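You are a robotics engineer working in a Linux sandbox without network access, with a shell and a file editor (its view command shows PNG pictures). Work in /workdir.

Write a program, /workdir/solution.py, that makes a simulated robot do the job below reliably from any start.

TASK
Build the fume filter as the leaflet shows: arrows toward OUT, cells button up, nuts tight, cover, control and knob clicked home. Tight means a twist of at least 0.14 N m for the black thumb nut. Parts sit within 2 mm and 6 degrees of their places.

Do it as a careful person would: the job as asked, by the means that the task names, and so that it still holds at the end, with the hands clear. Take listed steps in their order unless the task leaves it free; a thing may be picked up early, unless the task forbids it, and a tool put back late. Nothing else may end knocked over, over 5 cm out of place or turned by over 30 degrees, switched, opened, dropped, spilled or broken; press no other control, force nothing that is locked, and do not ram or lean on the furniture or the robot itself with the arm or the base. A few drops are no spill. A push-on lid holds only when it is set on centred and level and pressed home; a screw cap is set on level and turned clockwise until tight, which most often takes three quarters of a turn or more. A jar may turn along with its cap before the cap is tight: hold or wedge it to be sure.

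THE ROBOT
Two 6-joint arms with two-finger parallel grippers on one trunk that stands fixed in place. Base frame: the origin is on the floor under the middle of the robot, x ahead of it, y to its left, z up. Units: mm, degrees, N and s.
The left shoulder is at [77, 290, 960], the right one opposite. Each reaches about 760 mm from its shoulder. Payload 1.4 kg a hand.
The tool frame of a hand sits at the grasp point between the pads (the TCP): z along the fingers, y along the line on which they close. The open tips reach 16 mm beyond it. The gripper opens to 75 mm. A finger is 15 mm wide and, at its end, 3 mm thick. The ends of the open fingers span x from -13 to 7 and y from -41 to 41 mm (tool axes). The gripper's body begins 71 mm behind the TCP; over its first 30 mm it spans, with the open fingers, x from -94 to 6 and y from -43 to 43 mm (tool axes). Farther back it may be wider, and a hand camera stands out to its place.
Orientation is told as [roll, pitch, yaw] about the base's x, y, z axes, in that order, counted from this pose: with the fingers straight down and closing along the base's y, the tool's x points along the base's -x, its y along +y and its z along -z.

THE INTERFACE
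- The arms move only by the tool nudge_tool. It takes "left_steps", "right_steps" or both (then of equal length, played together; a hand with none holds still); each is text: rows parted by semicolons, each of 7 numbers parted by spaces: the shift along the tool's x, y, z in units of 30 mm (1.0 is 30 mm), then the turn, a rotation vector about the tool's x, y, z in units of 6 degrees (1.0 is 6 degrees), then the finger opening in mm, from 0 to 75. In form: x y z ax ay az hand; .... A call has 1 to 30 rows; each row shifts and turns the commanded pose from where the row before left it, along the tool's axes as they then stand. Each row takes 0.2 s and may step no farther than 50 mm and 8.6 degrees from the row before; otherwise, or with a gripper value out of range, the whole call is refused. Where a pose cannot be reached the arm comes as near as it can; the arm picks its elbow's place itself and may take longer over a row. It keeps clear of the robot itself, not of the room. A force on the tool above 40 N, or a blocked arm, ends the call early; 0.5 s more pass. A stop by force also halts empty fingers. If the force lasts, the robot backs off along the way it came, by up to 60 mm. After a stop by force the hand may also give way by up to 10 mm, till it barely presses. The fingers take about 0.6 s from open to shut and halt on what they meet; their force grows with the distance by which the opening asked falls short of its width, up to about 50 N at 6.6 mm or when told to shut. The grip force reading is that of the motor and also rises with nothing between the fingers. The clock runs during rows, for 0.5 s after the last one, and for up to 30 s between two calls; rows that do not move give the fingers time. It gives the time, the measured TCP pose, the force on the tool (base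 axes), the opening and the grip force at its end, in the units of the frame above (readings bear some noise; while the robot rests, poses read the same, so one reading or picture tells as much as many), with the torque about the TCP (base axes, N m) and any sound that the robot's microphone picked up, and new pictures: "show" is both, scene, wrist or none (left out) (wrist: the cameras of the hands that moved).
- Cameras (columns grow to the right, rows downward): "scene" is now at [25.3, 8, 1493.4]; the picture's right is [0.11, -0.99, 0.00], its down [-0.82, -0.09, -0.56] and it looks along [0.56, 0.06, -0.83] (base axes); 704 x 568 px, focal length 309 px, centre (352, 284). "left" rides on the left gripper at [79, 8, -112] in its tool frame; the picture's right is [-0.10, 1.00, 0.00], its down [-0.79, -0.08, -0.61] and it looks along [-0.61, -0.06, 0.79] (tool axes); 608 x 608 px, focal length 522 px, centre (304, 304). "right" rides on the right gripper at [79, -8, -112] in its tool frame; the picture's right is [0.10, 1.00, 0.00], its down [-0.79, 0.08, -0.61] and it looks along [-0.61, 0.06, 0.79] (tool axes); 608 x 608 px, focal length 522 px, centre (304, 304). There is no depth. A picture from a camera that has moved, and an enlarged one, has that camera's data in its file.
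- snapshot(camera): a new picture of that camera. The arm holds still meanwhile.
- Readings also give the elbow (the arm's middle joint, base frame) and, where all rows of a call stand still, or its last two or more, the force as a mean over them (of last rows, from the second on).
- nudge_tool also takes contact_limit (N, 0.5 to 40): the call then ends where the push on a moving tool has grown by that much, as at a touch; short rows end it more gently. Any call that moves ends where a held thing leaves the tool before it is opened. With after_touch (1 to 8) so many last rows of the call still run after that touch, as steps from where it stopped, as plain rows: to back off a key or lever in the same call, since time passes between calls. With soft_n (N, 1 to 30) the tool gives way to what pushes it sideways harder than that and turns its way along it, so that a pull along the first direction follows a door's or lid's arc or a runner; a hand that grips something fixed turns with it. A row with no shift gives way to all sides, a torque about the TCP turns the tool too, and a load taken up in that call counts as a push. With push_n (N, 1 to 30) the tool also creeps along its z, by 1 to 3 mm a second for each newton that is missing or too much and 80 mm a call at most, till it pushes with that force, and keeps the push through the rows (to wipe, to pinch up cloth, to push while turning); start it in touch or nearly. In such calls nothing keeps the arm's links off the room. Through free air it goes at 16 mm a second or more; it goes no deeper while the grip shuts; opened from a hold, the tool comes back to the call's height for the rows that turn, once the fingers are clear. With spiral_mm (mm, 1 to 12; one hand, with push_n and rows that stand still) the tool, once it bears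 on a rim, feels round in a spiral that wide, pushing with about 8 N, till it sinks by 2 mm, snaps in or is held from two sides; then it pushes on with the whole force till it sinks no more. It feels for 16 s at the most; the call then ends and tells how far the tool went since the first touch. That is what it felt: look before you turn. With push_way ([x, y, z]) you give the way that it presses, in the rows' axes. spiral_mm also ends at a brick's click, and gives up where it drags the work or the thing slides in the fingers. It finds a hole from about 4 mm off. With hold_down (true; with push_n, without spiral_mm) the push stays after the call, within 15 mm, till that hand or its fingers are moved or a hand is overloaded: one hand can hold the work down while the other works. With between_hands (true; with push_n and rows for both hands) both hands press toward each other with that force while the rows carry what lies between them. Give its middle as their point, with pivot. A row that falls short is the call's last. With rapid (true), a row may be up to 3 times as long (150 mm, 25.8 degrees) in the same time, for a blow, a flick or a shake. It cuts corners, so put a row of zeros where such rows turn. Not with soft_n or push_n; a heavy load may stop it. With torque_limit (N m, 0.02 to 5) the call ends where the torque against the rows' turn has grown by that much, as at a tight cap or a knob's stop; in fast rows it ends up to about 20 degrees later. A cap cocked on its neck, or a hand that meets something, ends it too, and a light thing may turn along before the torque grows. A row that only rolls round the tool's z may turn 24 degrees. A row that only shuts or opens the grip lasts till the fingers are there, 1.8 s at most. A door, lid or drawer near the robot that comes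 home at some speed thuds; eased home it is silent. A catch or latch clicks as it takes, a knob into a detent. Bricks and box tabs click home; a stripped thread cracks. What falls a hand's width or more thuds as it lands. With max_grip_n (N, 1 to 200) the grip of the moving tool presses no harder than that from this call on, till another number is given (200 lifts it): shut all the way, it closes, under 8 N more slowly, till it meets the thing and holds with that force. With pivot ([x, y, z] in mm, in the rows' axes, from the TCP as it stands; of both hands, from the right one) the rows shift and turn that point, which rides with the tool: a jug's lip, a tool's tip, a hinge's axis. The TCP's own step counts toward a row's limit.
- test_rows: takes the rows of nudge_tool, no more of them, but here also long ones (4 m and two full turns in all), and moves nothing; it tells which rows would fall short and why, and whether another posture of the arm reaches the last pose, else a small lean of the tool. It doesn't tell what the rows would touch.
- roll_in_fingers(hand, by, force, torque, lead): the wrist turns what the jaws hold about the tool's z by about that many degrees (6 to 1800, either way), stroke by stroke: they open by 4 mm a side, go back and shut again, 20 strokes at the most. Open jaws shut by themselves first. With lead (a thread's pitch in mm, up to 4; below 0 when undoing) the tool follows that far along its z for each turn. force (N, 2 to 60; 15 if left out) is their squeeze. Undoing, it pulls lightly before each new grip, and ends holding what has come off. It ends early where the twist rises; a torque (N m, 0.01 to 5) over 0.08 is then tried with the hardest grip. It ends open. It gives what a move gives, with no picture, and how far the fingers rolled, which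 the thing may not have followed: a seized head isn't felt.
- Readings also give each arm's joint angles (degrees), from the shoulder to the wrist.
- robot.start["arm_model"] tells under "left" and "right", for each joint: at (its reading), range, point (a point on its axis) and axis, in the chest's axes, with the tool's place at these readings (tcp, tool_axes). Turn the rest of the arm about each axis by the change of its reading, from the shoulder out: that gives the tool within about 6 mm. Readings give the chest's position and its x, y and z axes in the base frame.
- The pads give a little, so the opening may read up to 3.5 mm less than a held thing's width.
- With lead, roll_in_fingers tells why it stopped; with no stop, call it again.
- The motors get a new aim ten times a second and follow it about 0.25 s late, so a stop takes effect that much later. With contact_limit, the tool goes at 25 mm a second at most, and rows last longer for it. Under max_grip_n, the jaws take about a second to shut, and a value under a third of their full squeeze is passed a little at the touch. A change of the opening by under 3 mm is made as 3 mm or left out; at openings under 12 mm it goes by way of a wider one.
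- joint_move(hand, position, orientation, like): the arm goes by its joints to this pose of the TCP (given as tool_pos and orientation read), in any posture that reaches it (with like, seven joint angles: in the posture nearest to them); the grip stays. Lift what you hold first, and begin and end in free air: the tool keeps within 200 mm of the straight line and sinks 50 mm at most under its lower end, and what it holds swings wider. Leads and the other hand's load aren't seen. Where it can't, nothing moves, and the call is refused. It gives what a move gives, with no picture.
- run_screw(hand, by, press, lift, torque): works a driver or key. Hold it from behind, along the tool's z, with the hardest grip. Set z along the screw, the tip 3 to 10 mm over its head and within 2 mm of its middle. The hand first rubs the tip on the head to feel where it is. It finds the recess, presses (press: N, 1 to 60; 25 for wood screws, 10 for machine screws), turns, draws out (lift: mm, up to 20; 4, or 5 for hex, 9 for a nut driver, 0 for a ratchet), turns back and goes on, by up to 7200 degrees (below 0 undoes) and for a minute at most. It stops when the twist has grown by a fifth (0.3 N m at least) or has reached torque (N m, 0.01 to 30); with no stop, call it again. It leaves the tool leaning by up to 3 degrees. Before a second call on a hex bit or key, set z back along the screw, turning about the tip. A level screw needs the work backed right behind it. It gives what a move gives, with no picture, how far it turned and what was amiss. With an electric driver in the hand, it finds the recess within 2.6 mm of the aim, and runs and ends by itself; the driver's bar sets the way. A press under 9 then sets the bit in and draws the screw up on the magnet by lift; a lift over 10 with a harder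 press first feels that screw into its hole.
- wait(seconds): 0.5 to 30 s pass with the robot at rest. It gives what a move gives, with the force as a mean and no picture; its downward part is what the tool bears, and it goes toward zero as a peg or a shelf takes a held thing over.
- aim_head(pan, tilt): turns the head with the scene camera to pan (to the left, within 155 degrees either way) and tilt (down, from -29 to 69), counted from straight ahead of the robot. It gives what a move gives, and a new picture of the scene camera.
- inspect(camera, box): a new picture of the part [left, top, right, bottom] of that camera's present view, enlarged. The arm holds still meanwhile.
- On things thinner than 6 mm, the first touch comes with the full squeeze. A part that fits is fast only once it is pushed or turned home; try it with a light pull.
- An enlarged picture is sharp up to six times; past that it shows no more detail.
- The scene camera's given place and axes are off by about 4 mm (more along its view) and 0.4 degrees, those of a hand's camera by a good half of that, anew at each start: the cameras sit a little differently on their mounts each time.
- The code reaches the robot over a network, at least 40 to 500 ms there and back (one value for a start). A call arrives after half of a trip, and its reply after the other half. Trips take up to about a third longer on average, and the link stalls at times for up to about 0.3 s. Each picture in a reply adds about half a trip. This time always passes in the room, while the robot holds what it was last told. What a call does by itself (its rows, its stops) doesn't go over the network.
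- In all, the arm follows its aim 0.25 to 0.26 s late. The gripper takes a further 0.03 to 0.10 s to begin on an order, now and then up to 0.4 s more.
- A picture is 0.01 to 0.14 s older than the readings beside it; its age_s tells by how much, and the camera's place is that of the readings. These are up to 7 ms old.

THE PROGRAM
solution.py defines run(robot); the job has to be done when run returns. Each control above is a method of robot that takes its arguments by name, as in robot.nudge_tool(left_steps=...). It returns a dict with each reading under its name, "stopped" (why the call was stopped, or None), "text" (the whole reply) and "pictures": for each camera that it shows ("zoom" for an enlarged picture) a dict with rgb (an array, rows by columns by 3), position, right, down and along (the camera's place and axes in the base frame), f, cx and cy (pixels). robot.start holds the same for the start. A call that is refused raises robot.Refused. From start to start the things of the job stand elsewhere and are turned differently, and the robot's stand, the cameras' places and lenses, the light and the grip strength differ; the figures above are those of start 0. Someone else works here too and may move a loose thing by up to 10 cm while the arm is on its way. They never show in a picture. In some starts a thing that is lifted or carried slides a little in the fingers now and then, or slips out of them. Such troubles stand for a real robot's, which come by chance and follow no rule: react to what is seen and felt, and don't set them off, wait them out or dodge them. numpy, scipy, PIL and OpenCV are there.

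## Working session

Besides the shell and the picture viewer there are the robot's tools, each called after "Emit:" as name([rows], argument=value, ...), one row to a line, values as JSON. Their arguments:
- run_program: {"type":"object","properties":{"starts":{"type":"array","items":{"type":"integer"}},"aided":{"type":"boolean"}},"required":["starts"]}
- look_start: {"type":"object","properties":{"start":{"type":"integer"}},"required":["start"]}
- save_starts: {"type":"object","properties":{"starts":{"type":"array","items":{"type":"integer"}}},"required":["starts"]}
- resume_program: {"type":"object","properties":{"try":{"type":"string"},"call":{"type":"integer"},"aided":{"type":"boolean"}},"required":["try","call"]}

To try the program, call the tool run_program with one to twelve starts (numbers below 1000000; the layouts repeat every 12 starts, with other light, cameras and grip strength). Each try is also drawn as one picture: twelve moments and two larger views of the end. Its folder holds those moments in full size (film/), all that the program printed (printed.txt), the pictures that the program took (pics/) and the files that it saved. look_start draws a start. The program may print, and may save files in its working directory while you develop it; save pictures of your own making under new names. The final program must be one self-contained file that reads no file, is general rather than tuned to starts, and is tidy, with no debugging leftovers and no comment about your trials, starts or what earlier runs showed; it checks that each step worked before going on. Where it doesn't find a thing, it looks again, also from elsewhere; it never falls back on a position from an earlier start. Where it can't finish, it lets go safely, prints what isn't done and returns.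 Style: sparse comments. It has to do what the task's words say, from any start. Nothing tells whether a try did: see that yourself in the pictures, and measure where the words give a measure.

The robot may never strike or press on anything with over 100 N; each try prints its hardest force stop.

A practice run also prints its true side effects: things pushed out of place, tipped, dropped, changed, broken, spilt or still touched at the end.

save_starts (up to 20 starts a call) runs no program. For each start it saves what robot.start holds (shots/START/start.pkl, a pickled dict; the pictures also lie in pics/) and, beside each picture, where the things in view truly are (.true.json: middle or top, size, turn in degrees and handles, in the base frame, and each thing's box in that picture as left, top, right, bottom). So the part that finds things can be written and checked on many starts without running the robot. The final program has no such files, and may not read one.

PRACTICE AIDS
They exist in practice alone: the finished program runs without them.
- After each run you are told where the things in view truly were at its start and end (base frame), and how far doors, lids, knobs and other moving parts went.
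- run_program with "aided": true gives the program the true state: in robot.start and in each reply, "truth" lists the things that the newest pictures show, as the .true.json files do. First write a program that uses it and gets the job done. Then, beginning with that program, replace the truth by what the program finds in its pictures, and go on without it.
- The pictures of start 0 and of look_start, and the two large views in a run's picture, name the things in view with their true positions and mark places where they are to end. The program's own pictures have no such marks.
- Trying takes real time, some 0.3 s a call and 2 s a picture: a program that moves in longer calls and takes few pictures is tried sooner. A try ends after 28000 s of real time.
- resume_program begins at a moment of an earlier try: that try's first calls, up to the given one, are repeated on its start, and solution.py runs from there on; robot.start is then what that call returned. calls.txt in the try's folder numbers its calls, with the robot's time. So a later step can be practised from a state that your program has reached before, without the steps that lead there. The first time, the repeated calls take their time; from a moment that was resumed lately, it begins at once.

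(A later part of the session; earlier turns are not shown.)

Emit:
run_program(starts=[11,1,3,8], aided=true)

```text
start 11: the program ran to its end; ended at 1634 s after 1000 calls; force stops 0; side effects: none; picture: runs/038_start11/film.png
truly, at the start (base frame, mm): filter base middle [549.0, 42.0, 780.0], turned -100.0 degrees; filter grille middle [384.0, 236.0, 765.0], turned -52.0 degrees; dust filter middle [458.0, 254.0, 765.0], turned -90.0 degrees; pleated filter middle [556.0, 356.0, 765.0], turned -94.0 degrees; carbon cartridge middle [579.0, 277.0, 765.0], turned -102.0 degrees; carbon cartridge middle [516.0, 173.0, 765.0], turned -93.0 degrees; filter fan middle [646.0, 162.0, 765.0], turned -114.0 degrees; filter grille middle [691.0, 238.0, 765.0], turned -84.0 degrees; filter hood middle [647.0, -264.0, 764.0], turned -122.0 degrees; damper ring middle [617.0, -109.0, 744.0], turned -76.0 degrees; battery cell middle [435.0, 32.0, 758.0], turned -80.0 degrees; damper ring middle [503.0, -179.0, 744.0], turned -74.0 degrees; battery cell middle [448.0, 163.0, 758.0], turned -110.0 degrees; black thumb nut middle [535.0, -266.0, 747.0], turned -85.0 degrees; black thumb nut middle [493.0, -276.0, 747.0], turned -73.0 degrees; cell cover middle [418.0, -332.0, 752.0], turned -54.0 degrees
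truly, at the end (base frame, mm): filter base middle [518.0, -219.0, 789.0], turned -114.0 degrees; filter grille middle [550.0, -169.0, 778.0], turned -114.0 degrees; dust filter middle [544.0, -182.0, 779.0], turned 66.0 degrees; pleated filter middle [536.0, -202.0, 780.0], turned -113.0 degrees; carbon cartridge middle [519.0, -241.0, 782.0], turned 66.0 degrees; carbon cartridge middle [527.0, -224.0, 781.0], turned -114.0 degrees; filter fan middle [511.0, -260.0, 782.0], turned -114.0 degrees; filter grille middle [503.0, -278.0, 783.0], turned 66.0 degrees; filter hood middle [648.0, -265.0, 764.0], turned -122.0 degrees; damper ring middle [617.0, -109.0, 744.0], turned -76.0 degrees; battery cell middle [413.0, 111.0, 758.0], turned -110.0 degrees; damper ring middle [503.0, -179.0, 744.0], turned -74.0 degrees; battery cell middle [448.0, 163.0, 758.0], turned -110.0 degrees; black thumb nut middle [493.0, -276.0, 747.0], turned -75.0 degrees; cell cover middle [418.0, -332.0, 752.0], turned -54.0 degrees; speed control middle [448.0, -192.0, 755.0], turned -114.0 degrees
                    ~~~~~~~~~^^^^^^
  File "solution.py", line 1813, in install
    if self.attempt(self.secure, step, part, plan):
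       ~~~~~~~~~~~~^^^^^^^^^^^^^^^^^^^^^^^^^^^^^^^
  File "solution.py", line 1883, in attempt
    raise Failed(reason)
<run_path>.Failed: the base is not where it was

start 1: the program ran to its end; ended at 1412 s after 848 calls; force stops 0; side effects: none; picture: runs/038_start1/film.png
truly, at the start (base frame, mm): filter base middle [580.0, 36.0, 780.0], turned -77.0 degrees; filter grille middle [383.0, 222.0, 765.0], turned -60.0 degrees; dust filter middle [473.0, 168.0, 765.0], turned -123.0 degrees; pleated filter middle [589.0, 388.0, 765.0], turned -116.0 degrees; carbon cartridge middle [495.0, 252.0, 765.0], turned -62.0 degrees; carbon cartridge middle [585.0, 185.0, 765.0], turned -65.0 degrees; filter fan middle [539.0, 310.0, 765.0], turned -121.0 degrees; filter grille middle [728.0, 240.0, 765.0], turned -65.0 degrees; filter hood middle [634.0, -168.0, 764.0], turned -77.0 degrees; damper ring middle [520.0, -166.0, 744.0], turned -65.0 degrees; battery cell middle [380.0, 75.0, 758.0], turned -77.0 degrees; battery cell middle [466.0, 44.0, 758.0], turned -63.0 degrees; black thumb nut middle [636.0, -320.0, 747.0], turned -67.0 degrees; black thumb nut middle [585.0, -307.0, 747.0], turned -87.0 degrees; cell cover middle [405.0, -289.0, 752.0], turned -98.0 degrees; speed control middle [444.0, -193.0, 755.0], turned -119.0 degrees
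truly, at the end (base frame, mm): filter base middle [443.0, -45.0, 780.0], turned -133.0 degrees; filter grille middle [491.0, -9.0, 771.0], turned 47.0 degrees; dust filter middle [480.0, -19.0, 771.0], turned 46.0 degrees; pleated filter middle [465.0, -35.0, 771.0], turned -133.0 degrees; carbon cartridge middle [437.0, -66.0, 771.0], turned -134.0 degrees; carbon cartridge middle [449.0, -53.0, 771.0], turned -133.0 degrees; filter fan middle [422.0, -81.0, 771.0], turned -133.0 degrees; filter grille middle [409.0, -95.0, 771.0], turned -134.0 degrees; filter hood middle [634.0, -168.0, 764.0], turned -77.0 degrees; damper ring middle [520.0, -166.0, 744.0], turned -65.0 degrees; battery cell middle [428.0, 9.0, 764.0], turned -79.0 degrees; damper ring middle [528.0, -254.0, 744.0], turned -116.0 degrees; battery cell middle [446.0, 27.0, 764.0], turned -9.0 degrees; black thumb nut middle [636.0, -320.0, 747.0], turned -67.0 degrees; black thumb nut middle [585.0, -307.0, 747.0], turned -87.0 degrees; cell cover middle [405.0, -289.0, 752.0], turned -98.0 degrees

start 3: the program ran to its end; ended at 2501 s after 1297 calls; force stops 0; side effects: none; picture: runs/038_start3/film.png
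truly, at the start (base frame, mm): filter base middle [559.0, 22.0, 780.0], turned -64.0 degrees; filter grille middle [530.0, 283.0, 765.0], turned -53.0 degrees; dust filter middle [396.0, 207.0, 765.0], turned -102.0 degrees; pleated filter middle [535.0, 356.0, 765.0], turned -61.0 degrees; carbon cartridge middle [422.0, 258.0, 765.0], turned -95.0 degrees; carbon cartridge middle [679.0, 191.0, 765.0], turned -82.0 degrees; filter fan middle [601.0, 259.0, 765.0], turned -109.0 degrees; filter grille middle [677.0, 147.0, 765.0], turned -93.0 degrees; filter hood middle [720.0, -197.0, 764.0], turned -88.0 degrees; damper ring middle [392.0, -28.0, 744.0], turned -102.0 degrees; battery cell middle [395.0, 90.0, 758.0], turned -117.0 degrees; damper ring middle [516.0, -122.0, 744.0], turned -72.0 degrees; battery cell middle [518.0, 213.0, 758.0], turned -92.0 degrees; black thumb nut middle [463.0, -362.0, 747.0], turned -62.0 degrees; cell cover middle [395.0, -299.0, 752.0], turned -47.0 degrees; speed control middle [386.0, -143.0, 755.0], turned -104.0 degrees
truly, at the end (base frame, mm): filter base middle [435.0, -42.0, 780.0], turned -131.0 degrees; filter grille middle [403.0, -93.0, 771.0], turned -130.0 degrees; dust filter middle [471.0, -15.0, 771.0], turned -131.0 degrees; pleated filter middle [457.0, -31.0, 771.0], turned -131.0 degrees; carbon cartridge middle [430.0, -63.0, 771.0], turned -131.0 degrees; carbon cartridge middle [442.0, -48.0, 771.0], turned -131.0 degrees; filter fan middle [416.0, -79.0, 771.0], turned -131.0 degrees; filter grille middle [481.0, -3.0, 771.0], turned -131.0 degrees; filter hood middle [720.0, -197.0, 764.0], turned -88.0 degrees; damper ring middle [428.0, -217.0, 744.0], turned -132.0 degrees; battery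 cell middle [418.0, 11.0, 764.0], turned -50.0 degrees; damper ring middle [469.0, -277.0, 744.0], turned -103.0 degrees; battery cell middle [435.0, 30.0, 764.0], turned 1.0 degrees; black thumb nut middle [572.0, -217.0, 747.0], turned -71.0 degrees; black thumb nut middle [463.0, -362.0, 747.0], turned -62.0 degrees; cell cover middle [395.0, -299.0, 752.0], turned -47.0 degrees

start 8: the program ran to its end; ended at 908 s after 554 calls; force stops 0; side effects: feeder scrap is still touched; picture: runs/038_start8/film.png
truly, at the start (base frame, mm): filter base middle [502.0, 67.0, 780.0], turned -98.0 degrees; filter grille middle [362.0, 351.0, 765.0], turned -51.0 degrees; dust filter middle [332.0, 238.0, 765.0], turned -62.0 degrees; pleated filter middle [605.0, 395.0, 765.0], turned -79.0 degrees; carbon cartridge middle [505.0, 213.0, 765.0], turned -87.0 degrees; carbon cartridge middle [533.0, 293.0, 765.0], turned -78.0 degrees; filter fan middle [614.0, 251.0, 765.0], turned -101.0 degrees; filter grille middle [572.0, 209.0, 765.0], turned -77.0 degrees; filter hood middle [606.0, -205.0, 764.0], turned -94.0 degrees; damper ring middle [526.0, -82.0, 744.0], turned -90.0 degrees; battery cell middle [317.0, 124.0, 758.0], turned -82.0 degrees; damper ring middle [433.0, -47.0, 744.0], turned -118.0 degrees; battery cell middle [405.0, 212.0, 758.0], turned -67.0 degrees; black thumb nut middle [514.0, -193.0, 747.0], turned -96.0 degrees; black thumb nut middle [473.0, -312.0, 747.0], turned -67.0 degrees; cell cover middle [340.0, -194.0, 752.0], turned -84.0 degrees
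truly, at the end (base frame, mm): filter base middle [386.0, -35.0, 780.0], turned -135.0 degrees; filter grille middle [535.0, 463.0, 745.0], turned 120.0 degrees; dust filter middle [537.0, 258.0, 746.0], turned 9.0 degrees; pleated filter middle [604.0, 396.0, 765.0], turned -75.0 degrees; carbon cartridge middle [625.0, 355.0, 747.0], turned 29.0 degrees; carbon cartridge middle [423.0, 440.0, 765.0], turned -81.0 degrees; filter fan middle [438.0, 364.0, 750.0], turned 79.0 degrees; filter grille middle [435.0, 0.0, 771.0], turned -135.0 degrees; filter hood middle [606.0, -205.0, 764.0], turned -94.0 degrees; damper ring middle [526.0, -82.0, 744.0], turned -90.0 degrees; battery cell middle [317.0, 124.0, 758.0], turned -82.0 degrees; damper ring middle [438.0, -248.0, 744.0], turned -149.0 degrees; battery cell middle [405.0, 212.0, 758.0], turned -67.0 degrees; black thumb nut middle [514.0, -193.0, 747.0], turned -96.0 degrees; black thumb nut middle [473.0, -312.0, 747.0], turned -67.0 degrees; cell cover middle [340.0, -194.0, 752.0], turned -84.0 degrees
        ~~~~~~~~~^^^^^^
  File "solution.py", line 1812, in install
    part, plan = self.attempt(self.set_in, step)
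                 ~~~~~~~~~~~~^^^^^^^^^^^^^^^^^^^
  File "solution.py", line 1883, in attempt
    raise Failed(reason)
<run_path>.Failed: the fingers do not get down beside the grille
```

```bash
cd /workdir; ls src dev runs | head -120; wc -l src/*
```

```text
dev:
ba.py
ba_base.py
ba_base2.py
build.py
calls.py
data.py
dbg.py
dims.py
ed.py
fing.py
grid.py
kin.py
layouts.json
lib0.py
log.sh
measure.py
mont.py
par.pkl
plot.py
replay.py
shapes_par.py
sum.sh
t_fall.py
t_find.py
t_plan.py
x1.py
x2.py
x3.py
x4.py

runs:
002_start0
003_start0
004_start0
004_start1
004_start10
004_start11
004_start2
004_start3
004_start4
004_start5
004_start6
004_start7
004_start8
004_start9
005_start0
006_start0
007_start0
008_start8
009_start5
010_start0
011_start0
012_start0
013_start2
014_start12
014_start13
014_start14
014_start15
014_start16
014_start17
014_start18
014_start19
014_start20
014_start21
014_start22
014_start23
015_start0
016_start0
017_start0
018_start0
018_start1
019_start0
020_start0
021_start0
022_start0
023_start0
024_start0
025_start0
026_start0
027_start0
028_start0
029_start0
030_start0
031_start0
031_start3
034_start0
034_start1
034_start3
035_start2
035_start4
035_start5
035_start7
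036_start2
036_start4
036_start5
036_start6
037_start10
037_start7
037_start8
037_start9
038_start1
038_start11
038_start3
038_start8

src:
a_geo.py
b_parts.py
c_see.py
d_find.py
e_arm.py
f_bench.py
g_plan.py
h_job.py
  206 src/a_geo.py
  131 src/b_parts.py
  153 src/c_see.py
  144 src/d_find.py
  383 src/e_arm.py
  259 src/f_bench.py
  215 src/g_plan.py
  432 src/h_job.py
 1923 total
```

```bash
cd /workdir; cat dev/sum.sh; cat dev/log.sh; cat dev/x4.py; cat dev/x1.py; ls runs | tail -8
```

```text
#!/bin/bash
# usage: sum.sh runNNN [extra grep]   short log of every start of a run
for d in /workdir/runs/${1}_start*; do echo "== $(basename $d)"; grep -E "NOT HOME|make way|DROP|TILTED|CHANGED|Failed|Error|aside|stage|SEAT|stall|missing \['|tight|${2:-zzzz}" $d/log.txt | sed 's/\.0,/,/g; s/\.0\]/]/g; s/  */ /g; s/; the commanded.*//; s/real .*//; s/SEAT \([a-z ]*\)\[[^]]*\]/S \1/' | cut -c1-${W:-125}; done
#!/bin/bash
# usage: log.sh [run-suffix] [from-call] [grep -v pattern]
d=$(ls -d /workdir/runs/*${1} | tail -1); echo $d
awk -v a=${2:-0} '$1+0>=a || $1+0==0' $d/log.txt | grep -Ev "${3:-  look}" | cut -c1-${W:-170}
def go(robot):
    """Leans panels on neighbours, then builds the first steps."""
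    rng = np.random.default_rng(int(abs(robot.start['left_tool_pos'][0] * 10)))
    B = Handler(robot); B.attempt(B.begin); B.attempt(B.bring_base)
    def lean(kind):
        part = B.loose(kind)[0]
        others = [p for p in B.parts if p is not part and p.parent is None and (p is B.base or p.kind in (CELL, PLEATED, FAN, CARBON, HOOD, COVER)) and p.T[0, 3] < 620]
        for n in rng.permutation(len(others))[:5]:
            nb = others[n]; places = []; want = rng.uniform(4, 22)
            for a in range(0, 360, 20):
                for d in range(130, 20, -4):
                    T = resting(kind, turn(2, a) @ turn(1, 32), *(nb.T[:2, 3] - d * turn(2, a)[:2, 0]), B.level)
                    if gap(Node(T, shape=part.shape), nb) < want: break
                if B.room_at(T[None, :3, 3])[0] > 45 and all(gap(Node(T, shape=part.shape), p) > 3 for p in B.parts if p is not part): places.append((0, T))
            for _, T in places:
                if plan := B.detour(part, [(0, T)]):
                    dbg.say('LEAN', kind.name, 'on', nb.kind.name, want, T[:3, 3])
                    B.take(part, plan); B.put_down(plan.arm, plan.T, plan.release); B.forget(part); B.survey()
                    dbg.say('TILTED', [(t['name'][:12], t['centre'], t['tilt']) for t in dbg.robot.truth or [] if t.get('tilt', 0) > 3 and t['name'] in NAMES])
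                    dbg.say('MINE', [(p.kind.name[:8], p.T[:3, 3].round(), round(angle(p.T[:3, 2], UP))) for p in B.loose() if p.T[2, 2] < .999])
                    return
    for kind in (GRILLE, DUST, FAN, CARBON):
        try: lean(kind)
        except Changed as e: dbg.say('CHANGED', e); B.withdraw(); B.survey()
    for step in STEPS[:9]: B.install(step)
    B.survey()
def go(robot):
    real_run(robot)
037_start10
037_start7
037_start8
037_start9
038_start1
038_start11
038_start3
038_start8
```

```bash
cd /workdir; W=170 dev/sum.sh 038 'LEAN|MINE|refound' | awk '/== 038_start11/,/== 038_start3/' | head -90
```

```text
== 038_start11
 16 14 aside knob [ 389.2 -106. 744.7] [ 410. -245. 744.7] right
 49 72 aside cell [432.1 37.3 754.7] [410. 115. 754.7] left
 108 165 LEAN grille on pleated filter 11.95 [597.4 327.6 761.6]
 145 226 refound grille [595.1 335.3 742.7] [-1. 0. -0.] 1.13 (array([595.2, 335.4, 742.7]), array([-1., -0., 0.]), 1.37)
 145 226 TILTED [('filter grill', [598, 327, 745], 90)]
 145 226 MINE [('grille', array([595., 335., 743.]), 90)]
 145 226 LEAN dust filter on pleated filter 11.55 [498.9 364.8 762.1]
 177 282 refound dust filter [503.1 366.5 758.2] [-0.8 -0. 0.6] 1.15 (array([502.9, 366.1, 759.2]), array([-0.7, 0. , 0.7]), 1.19)
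 177 282 TILTED [('dust filter', [506, 358, 761], 46), ('filter grill', [598, 327, 745], 90)]
 177 282 MINE [('grille', array([596., 336., 743.]), 90), ('dust fil', array([503., 366., 759.]), 48)]
 177 282 LEAN fan on base 15.88 [ 511. -109.7 764.2]
 213 345 refound fan [ 505.7 -103.9 747.7] [-1. 0. 0.] 1.22 (array([ 506.1, -103.9, 747.7]), array([-1., -0., 0.]), 1.32)
 213 345 TILTED [('dust filter', [506, 358, 761], 46), ('filter fan', [508, -110, 750], 90), ('filter grill', [598, 327, 745], 90)]
 213 345 MINE [('grille', array([596., 336., 743.]), 90), ('dust fil', array([503., 366., 759.]), 48), ('fan', array([ 506., -104., 748.]), 90)]
 213 345 LEAN carbon cartridge on fan 7.58 [ 527.1 -140.3 762.9]
 248 410 refound carbon cartridge [ 527.6 -140.2 757.6] [-0.8 -0. 0.5] 1.30 (array([ 527.4, -139.9, 757.7]), array([-0.8, -0. , 0.5]), 1.29)
 248 410 TILTED [('dust filter', [506, 358, 761], 46), ('carbon cartr', [531, -146, 759], 58), ('filter fan', [508, -109, 750], 90), ('filter grill', [598, 327, 745], 90)
 248 410 MINE [('grille', array([595., 334., 743.]), 90), ('dust fil', array([503., 366., 759.]), 48), ('fan', array([ 506., -104., 748.]), 90), ('carbon c', array([ 527.
 286 473 S grille  [ 0.1 0. -0.2 -0.3 -0. 0.1] true [-59.2 10.9 31. ] yaw 0.00 tilt 0 [746, 796] 
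 286 473 stage grille [595.5 334.4 742.7] left 11.55 50.00 20.05
 320 530 stage grille [439.5 265.5 742.7] left 3.97 50.00 0.01
 346 575 stage grille [440.5 266.8 742.7] left 8.48 50.00 41.00
 415 687 S grille  [-0.1 -0. -0.4 -0.3 0.3 -0.3] true [59.6 10.3 31. ] yaw 180.00 tilt 180 [746, 796] 
 415 687 stage dust filter [499.2 364.9 762.5] left 5.11 50.00 11.49
 455 750 CHANGED the dust filter is not where it was
 463 758 refound dust filter [461.4 428. 743.7] [-1. 0. 0.] 1.22 (array([461.5, 427.9, 743.7]), array([-1., 0., 0.]), 1.34)
 463 758 stage dust filter [461.5 427.9 743.7] left 4.80 50.00 0.08
 489 810 stage dust filter [441.9 401.7 743.7] left 7.92 50.00 41.00
 557 926 S dust filter  [ 0.1 -0. -0.6 0.1 -0.2 -0.4] true [-44.4 10. 31. ] yaw 180.00 tilt 0 [746, 796] 
 596 992 S pleated filter  [-0. -0.1 0.3 0.4 -0.1 -0.4] true [-23.2 9.6 31. ] yaw 0.00 tilt 0 [746, 796] 
 635 1055 S carbon cartridge  [ 0.1 -0. 0.5 -0.1 -0.4 -0.1] true [ 0.9 10.6 31. ] yaw 0.00 tilt 0 [746, 796] 
 635 1055 stage carbon cartridge [ 521. -135.2 761.8] right 11.84 50.00 12.95
 714 1184 S carbon cartridge  [-0.1 -0. 1.4 -0.8 -0.1 0.5] true [19.3 10.3 31. ] yaw 180.00 tilt 0 [746, 796] 
 714 1184 stage fan [ 503. -103.2 747.8] right 9.82 50.00 0.10
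 742 1232 stage fan [ 515.9 -347.9 747.7] right 10.96 50.00 29.97
 746 1241 CHANGED the fan faces another way
 753 1248 stage fan [ 516.2 -346.9 747.7] right 4.28 50.00 0.02
 780 1294 stage fan [ 516.1 -346.6 747.7] right 9.89 50.00 30.00
 783 1300 CHANGED the fan faces another way
 790 1306 stage fan [ 515.7 -346.1 747.7] right 3.89 50.00 0.01
 821 1358 stage fan [ 517.7 -347.2 747.7] right 9.90 50.00 30.00
 824 1364 CHANGED the fan faces another way
 831 1370 stage fan [ 517.5 -346.5 747.7] right 9.92 50.00 29.98
 905 1500 CHANGED the base is not where it was
 917 1524 CHANGED the base is not where it was
 927 1535 refound speed control [ 445.1 -186.9 747.7] [ 0. -0. 1.] 1.27 (array([ 445.3, -186.8, 747.7]), array([ 0., -0., 1.]), 1.35)
 930 1549 CHANGED the base is not where it was
 940 1561 CHANGED the base is not where it was
 950 1573 CHANGED the base is not where it was
 960 1585 CHANGED the base is not where it was
 970 1597 CHANGED the base is not where it was
 980 1609 CHANGED the base is not where it was
 990 1621 CHANGED the base is not where it was
1000 1633 CHANGED the base is not where it was
 for step in STEPS[:9]: B.install(step)
 File "solution.py", line 1813, in install
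 raise Failed(reason)
<run_path>.Failed: the base is not where it was
== 038_start3
```

```bash
cd /workdir; cat src/h_job.py
```

```text
# ---------------------------------------------------------------- handling

def astray(A, B, point, slack):
    """How far a point that rides with the hand at A is to the side of its place at B, in shares of the slack
    along and across the fingers' pads."""
    d, across = apply(A, point) - apply(B, point), B[:3, 1]
    return np.hypot(d @ np.cross(UP, across) / slack[0], d @ across / slack[1])


class Handler(Planner):
    def __init__(self, robot):
        super().__init__(robot)
        self.steps, self.doubts = list(STEPS), []

    def hover(self, arm, T):
        """Goes to the nearest free place behind T, from where the camera looks at it."""
        arm.travel(T @ shift(0, 0, max(self.floor - arm.lowest(T), 0) / T[2, 2]), self.floor)

    def settle(self, arm, goal, point, slack, tries=5):
        """Comes down on goal from free air, again and again till the point lands within the slack."""
        for k in range(tries):
            drop = max(self.floor - arm.lowest(goal), 24)
            if k or norm(arm.hand.T[:2, 3] - goal[:2, 3]) > 15:
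                arm.travel(goal, self.floor, 4)
            arm.come_down(goal, drop)
            dbg.say('  settle', apply(arm.hand.T, point) - apply(goal, point), astray(arm.hand.T, goal, point, slack), arm.q - arm.joints(goal), arm.q.round(0))  #D
            if astray(arm.hand.T, goal, point, slack) < 1 + 0.15 * k:
                return True
        return False

    def land(self, arm, target, goal, point, slack, close=False):
        """Comes down on goal(), which the looks keep putting right, till a look finds the point within the slack."""
        for k in range(5):
            self.settle(arm, goal(), point(), slack)
            self.look(arm, target, apply(arm.hand.T, point()) if close else None)
            miss = offset(goal(), arm.hand.T)
            dbg.say(' landed', miss, astray(arm.hand.T, goal(), point(), slack))  #D
            if astray(arm.hand.T, goal(), point(), slack) < 1.2 + 0.2 * k and norm(miss[3:]) < 2 + 0.5 * k:
                return
            arm.travel(goal(), self.floor, 4)
        raise Changed('the hand does not come to its place')

    def turn_to(self, arm, opening):
        """Gives the bench over to this arm."""
        for other in self.arms:
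            if other is not arm and not other.parked:
                other.park(self.floor)
        arm.opening, arm.parked = min(opening, 75), False

    def take(self, part, plan):
        arm, grasp = plan.arm, plan.grasp
        self.turn_to(arm, plan.opening)

        def goal(lift=0):
            return raised(part.world @ grasp.T, lift)

        for _ in range(3):
            before = arm.joints(goal())
            self.hover(arm, goal())
            self.look(arm, part)
            if abs(arm.joints(goal()) - before).max() < 1.5:
                break
        clear = apply(part.world, part.shape.corners)[:, 2].max() + 5 - arm.lowest(goal())
        self.land(arm, part, lambda: goal(clear), lambda: (0, 0, TIP), (2 if part.kind.is_round else 3.5, 1.8))
        if not arm.sink_to(goal()[2, 3], 2):
            raise Changed(f'the fingers do not get down beside the {part.kind.name}')
        dbg.say(' take', part.kind.name, offset(goal(), arm.hand.T))  #D
        arm.grip(0, part.kind.squeeze)
        dbg.say(' gap', arm.gap, grasp.width, arm.reply[arm.side + '_gripper_force'])  #D
        if not grasp.width - 4.5 < arm.gap < grasp.width + 2.5:
            arm.grip(plan.opening)
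            raise Changed(f'the {part.kind.name} was not gripped')
        part.attach(arm.hand)
        arm.load, arm.held, arm.origin, part.seat, part.vouched = part, arm.gap, arm.hand.T, None, False
        part.T[1, 3] = inv(grasp.T)[1, 3]

    def let_go(self, arm, opening, parent=None):
        part, arm.load = arm.load, None
        part.attach(parent)
        arm.grip(opening)
        return part

    def put_down(self, arm, T, opening):
        part = arm.load
        self.hover(arm, T @ inv(part.T))
        self.settle(arm, raised(T @ inv(part.T), 10), (0, 0, TIP), (6, 6))
        free = arm.push()
        for _ in range(5):
            if not arm.sink_to(arm.hand.T[2, 3] - 6, 3) or arm.push() > free + 4:
                break
        arm.bear(arm.q, part.world[:3, 3], 0)
        self.let_go(arm, opening)
        part.T = settled(part.kind, part.T, self.level)
        self.hover(arm, arm.hand.T)

    def unload(self, arm):
        """Sets whatever the hand holds on the nearest free place."""
        part, grasp = arm.load, Grasp(inv(arm.load.T), arm.held + 1, 0)
        options = [(rank + cost, T) for rank, T in self.places(part) if (cost := strain(arm, T @ grasp.T)) is not None]
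        for _, T in sorted(options, key=lambda o: o[0]):
            if put := self.take_cost(arm, part, T, grasp):
                return self.put_down(arm, T, put[1])
        self.put_down(arm, arm.origin @ part.T, grasp.width + 9)

    def relocate(self, part, plan):
        self.take(part, plan)
        self.hover(plan.arm, plan.T @ inv(part.T))
        self.look(plan.arm, part)
        self.put_down(plan.arm, plan.T, plan.release)
        self.look(plan.arm, part)

    def unblock(self, part, avoid=(), depth=0):
        """Moves one of the parts that keep the hands from this one."""
        found, room = self.obstacles(part)
        if not found or depth > 2:
            raise Failed(f'the {part.kind.name} cannot be reached')
        self.move_aside(found, list(avoid) + room, depth + 1)

    def move_aside(self, parts, avoid, depth=0):
        plans = [(plan, p) for p in parts if (plan := self.detour(p, self.places(p, avoid)))]
        if not plans:
            return self.unblock(parts[0], avoid, depth)
        plan, part = min(plans, key=lambda o: o[0].cost)
        dbg.say('aside', part.kind.name, part.T[:3, 3], plan.T[:3, 3], plan.arm.side)  #D
        self.relocate(part, plan)

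    def make_way(self, part):
        """For a part with no way to its seat: frees it, clears the base's surroundings, or brings it near."""
        if not (plan := self.detour(part, self.places(part))):
            return self.unblock(part)
        crowd = [p for p in self.loose() if p is not part and gap(p, self.base, 35) < 35]
        dbg.say('make way', part.kind.name, [p.kind.name for p in crowd])  #D
        if crowd and upness(part.kind, part.world) > 0.7:
            return self.move_aside(crowd, [Node(self.base.T, shape=APRON)])
        self.relocate(part, plan)

    # the base

    def site(self):
        for x in range(330, 430, 5):
            T = shift(x, -45, self.level) @ turn(2, -135)
            if self.room_at(apply(T, rect(150, 126, 0, r=6))).min() >= 5:
                break
        return T

    def track(self, site, n):
        x = offset(self.base.world, site)
        return [moved(self.base.world, x * np.repeat([t, t * t], 3)) for t in np.linspace(0, 1, n)]

    def bring_base(self):
        site = self.site()
        if norm(offset(self.base.T, site)) < 40 or any(p.kind is HOOD and p.parent for p in self.parts):
            return
        way = [Node(T, shape=PLINTH) for T in self.track(site, 11)]
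        while blockers := [p for p in self.loose() if min(gap(p, n) for n in way[2:]) < 10 or gap(p, way[-1]) < 20]:
            self.move_aside(blockers, way)
        best = None
        for rough, arm, grasp in self.takes(self.base, self.base.T):
            costs = [strain(arm, n.T @ grasp.T) for n in way[::2]]
            if None not in costs and (take := self.take_cost(arm, self.base, self.base.T, grasp)):
                cost = grasp.cost + take[0] + max(costs)
                if best is None or cost < best.cost:
                    best = SimpleNamespace(cost=cost, arm=arm, grasp=grasp, opening=take[1])
        if best is None:
            return
        arm = best.arm
        dbg.say('drag', arm.side, best.cost, site[:3, 3])  #D
        self.take(self.base, best)
        try:
            arm.glide([arm.joints(T @ inv(self.base.T)) for T in self.track(site, 16)])
        finally:
            self.let_go(arm, best.opening)
            self.base.T = resting(BASE, turn(2, bearing(self.base.T[:3, 0])), *self.base.T[:2, 3], self.level)
        self.hover(arm, arm.hand.T)
        self.look(arm, self.base)

    # seating

    def look_around(self, kind):
        """Searches with the hand cameras for a part that the head does not see."""
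        for x, y, roll in itertools.product((420, 540), (100, -200, 330), (0, -60, 60)):
            arm = self.arms[y < 0]
            self.turn_to(arm, 75)
            arm.travel(arm.upright(np.array([x, y, self.level + 150]), roll), self.floor)
            finder = Finder(self.look(arm, None), self.level, arm.body())
            if (part := finder.find(kind, self.parts, True)) and part.merit > SURE:
                self.welcome(part, finder.view, arm.body())
                return [part]
        raise Changed(f'no {kind.name} is to be seen')

    def fetch(self, step):
        """Takes a part for the step with a grip that can seat it, setting it down once on the way if need be."""
        for _ in range(8):
            if self.stale:
                self.survey()
            parts = [p for p in self.parts if p.kind is step.kind and p.parent and p.seat is None]
            parts = parts or self.loose(step.kind)
            parts = parts or self.look_around(step.kind)
            upright = [p for p in parts if upness(p.kind, p.world) > 0.7]
            plans = [(plan.cost, plan, p) for p in upright if (plan := self.direct(p, p.world, step))]
            if not plans or min(o[0] for o in plans) > 7:
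                plans += [(plan.cost + 1, plan, p) for p in upright if (plan := self.staging(p, step))]
            plans = plans or [(plan.cost, plan, p) for p in parts if p not in upright and (plan := self.righting(p))]
            if not plans:
                self.make_way(parts[0])
                continue
            _, plan, part = min(plans, key=lambda o: o[0])
            dbg.say('fetch' if hasattr(plan, 'seat') else 'stage', part.kind.name, part.T[:3, 3], plan.arm.side, plan.cost, plan.grasp.width, angle((part.world @ plan.grasp.T)[:3, 2], -UP))  #D
            if hasattr(plan, 'seat'):
                self.take(part, plan)
                return part, plan
            self.relocate(part, plan)
        raise Failed(f'the {step.kind.name} cannot be brought to its place')

    def insert(self, arm, part, step, plan):
        """One try at bringing the held part down into its seat. Tells whether it is there."""
        def goal(lift=0):
            return raised(self.base.world @ plan.seat, lift) @ inv(part.T)

        def foot():
            return apply(part.T, (0, 0, part.shape.low[2] * plan.seat[2, 2]))

        def height():
            return arm.hand.T[2, 3] - goal(plan.lift)[2, 3]

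        def rep(t): dbg.say('   ' + t, offset(self.base.world @ plan.seat, part.world), backward(arm.sign, arm.aim) - arm.q, arm.reply.get(arm.side + '_mean force'))  #D
        self.hover(arm, goal())
        self.look(arm, part)
        self.land(arm, part, lambda: goal(step.entry + 4), foot, (1.4, 0.7) if part.kind in PANELS else (0.9, 0.9), True)
        dbg.mark(self, 'lined')  #D
        arm.sounds, stalled = '', np.inf
        while not arm.sink_to(goal(plan.lift)[2, 3], 1) and step.grip + 1.5 < height() < stalled - 2:
            stalled = height()
            rep('stall')  #D
            arm.seek(3)
            rep('seek')  #D
        rep('down')  #D
        if plan.lift and height() < 3.5:
            if height() < -2:
                arm.rise(-height())
            return True
        if height() + plan.lift > max(step.caught, step.grip + 3.5):
            return False
        arm.press(lambda: part.world[:3, 3], 20 if step.clicks else 5, step.clicks)
        if part.kind is NUT or 'snap' in arm.sounds:
            return True
        view = self.look(arm, part, part.world[:3, 3])
        rep('seen')  #D
        return self.height(view, part, plan.seat, self.parts + arm.body()) < step.caught

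    def press_home(self, arm, part, step, R, force):
        """Presses on the part's top with the fingertips, beside a shaft or stud if it has one."""
        def top():
            middle, half = part.kind.handle
            return apply(part.world, middle) + half[2] * UP

        def goal(lift):
            return raised(frame(R, top()) @ shift(0, 0, -TIP), lift)

        arm.grip({CONTROL: 13, RING: 9}.get(part.kind, 0), 15)
        self.land(arm, part, lambda: goal(14), lambda: (0, 0, TIP), (2, 1.6))
        arm.sink_to(goal(-step.caught - 4)[2, 3], 1)
        arm.press(lambda: apply(arm.hand.T, (0, 0, TIP)), force, step.clicks)

    def set_in(self, step):
        """Brings a part into its guide and lets go of it."""
        self.bring_base()
        part, plan = self.fetch(step)
        arm = plan.arm
        for _ in range(3):
            try:
                if self.insert(arm, part, step, plan):
                    break
            except Changed:
                miss = offset(self.base.world @ plan.seat, part.world)
                if norm(miss[:2]) < 10 and arm.slipped or norm(miss[:2]) < 2 and miss[2] < step.caught:
                    break
                raise
        else:
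            raise Changed(f'the {part.kind.name} does not go in')
        self.let_go(arm, plan.grasp.width + 6, self.base)
        part.T = plan.seat
        return part, plan

    def secure(self, step, part, plan):
        """Looks at the part in its guide and presses it home if need be. Tells whether it is home."""
        arm, seat = plan.arm, plan.seat
        self.turn_to(arm, arm.opening)
        for presses in range(3):
            hand = self.base.world @ seat @ plan.grasp.T
            self.hover(arm, hand)
            view, others = self.look(arm, self.base), self.parts + arm.body()
            height = self.height(view, part, seat, others)
            dbg.seat(self, part, seat)  #D
            silent = step.clicks and 'snap' not in arm.sounds
            if height < step.slack and not silent or height > step.caught + 2 or presses == 2:
                break
            self.press_home(arm, part, step, hand[:3, :3], 32 if step.clicks else (12, 25)[presses])
        if height > step.slack or view.orient(part, others):
            if view.support(part, others)[0] < 0.45:
                self.forget(part)
            self.stale = True
            dbg.say('NOT HOME', part.kind.name)  #D
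            return False
        if silent:
            self.doubts.append(f'the {part.kind.name} is down, but no click was heard')
        part.seat = part.T = seat
        return True

    def install(self, step):
        for _ in range(4):
            part, plan = self.attempt(self.set_in, step)
            if self.attempt(self.secure, step, part, plan):
                return part
        raise Failed(f'the {step.kind.name} does not stay in its place')

    def tighten(self, nut):
        """Runs the nut down in half turns, till it takes well over the twist asked for."""
        def centre():
            return apply(self.base.world, (*nut.seat[:2, 3], 70 + TIP))

        def effort(arm):
            costs = [strain(arm, arm.upright(centre(), a), 30) for a in (-95, 0, 95)]
            return np.inf if None in costs else sum(costs)

        arm = min(self.arms, key=effort)
        if effort(arm) == np.inf:
            raise Failed('the nut is out of reach')
        self.turn_to(arm, 38)
        self.hover(arm, arm.upright(centre(), 95))
        self.look(arm, self.base)
        self.land(arm, self.base, lambda: raised(arm.upright(centre(), 95), 24), lambda: (0, 0, TIP), (2, 2))
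        if not arm.sink_to(centre()[2], 2):
            raise Changed('the fingers do not get down beside the nut')
        for _ in range(22):
            arm.grip(0, 50)
            if abs(arm.gap - 21) > 2.5:
                raise Changed('the nut was not gripped')
            twist, angle_rolled = arm.wring(np.r_[centre()[:2], arm.hand.T[2, 3] - 3], -95, 0.24, bool(nut.twists))
            nut.seat = raised(nut.seat, max(NUT_HOME - nut.seat[2, 3], -angle_rolled / 360))
            nut.twists = nut.twists + [twist] if twist > 0.07 else []
            arm.grip(38)
            if twist > 0.2 or len(nut.twists) > 3:
                break
            arm.unwind(centre(), 95)
            self.look(arm, self.base)
        if max(nut.twists, default=0) < 0.16:
            self.doubts.append('a thumb nut did not take the twist asked for')
        self.hover(arm, arm.hand.T)
        home = frame(nut.seat[:3, :3], (*nut.seat[:2, 3], NUT_HOME))
        if self.height(self.look(arm, self.base), nut, home, self.parts + arm.body()) > 2.5:
            self.doubts.append('a thumb nut is not seen down on its ring')
        nut.T = nut.seat = home
        dbg.seat(self, nut, nut.seat)  #D

    # the whole job

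    def withdraw(self):
        """Empties the hands and takes them up."""
        for arm in self.arms:
            if arm.slipped:
                self.forget(arm.load)
                arm.load, arm.slipped = None, False
            if not arm.load and not arm.parked and arm.opening < arm.gap - 3:
                arm.relax()
                arm.grip(arm.gap + 8)
            if not arm.parked and arm.lowest(arm.hand.T) < self.floor - 4:
                arm.rise(self.floor - arm.lowest(arm.hand.T))
            if arm.load:
                self.unload(arm)

    def attempt(self, action, *arguments):
        """Does the action, and starts it afresh after a look round whenever things are not as thought."""
        for k in range(10):
            try:
                if k:
                    self.withdraw()
                    self.survey()
                return action(*arguments)
            except (Changed, self.robot.Refused, ValueError) as change:
                dbg.say('CHANGED', change if isinstance(change, Changed) else traceback.format_exc())  #D
                reason = change
        raise Failed(reason)

    def begin(self):
        for arm in self.arms:
            arm.wake()
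        self.survey()

    def review(self):
        """A last look from the head at what shows of the finished filter."""
        self.survey()
        view = self.closeup(self.base.T[:3, 3] + 40 * UP, 260)
        shown = [p for p in self.parts if p.kind in (HOOD, COVER, KNOB, NUT)]
        fit([view], shown + [self.base], {self.base: (4, 4, 2, 0.5, 0.5, 2)}, self.parts, (3, 2, 1.5, 1, 0.7, 0.7))
        dbg.say('review', [(p.kind.name, round(view.support(p, self.parts, 1.0)[0], 2)) for p in shown])  #D
        self.doubts += [f'the {p.kind.name} is not seen in its place at the end' for p in shown
                        if view.support(p, self.parts, 1.0)[0] < 0.3]

    def build(self):
        self.attempt(self.begin)
        while self.steps:
            part = self.install(self.steps[0])
            if part.kind is NUT:
                self.attempt(self.tighten, part)
            self.steps.pop(0)
        self.attempt(self.review)

    def give_up(self):
        """Sets down what is held and clears the hands, as far as that can still be done."""
        for _ in range(3):
            try:
                self.withdraw()
                for arm in self.arms:
                    arm.park(self.floor)
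                return
            except (Changed, self.robot.Refused, ValueError):
                continue


def run(robot):
    job = Handler(robot)
    try:
        job.build()
    except Failed as reason:
        print('Stopped:', reason)
        print('Not done:', ', '.join(step.kind.name for step in job.steps) or 'the last check')
        job.give_up()
    else:
        print('The filter is built.')
    for doubt in job.doubts:
        print('Unsure:', doubt)
```

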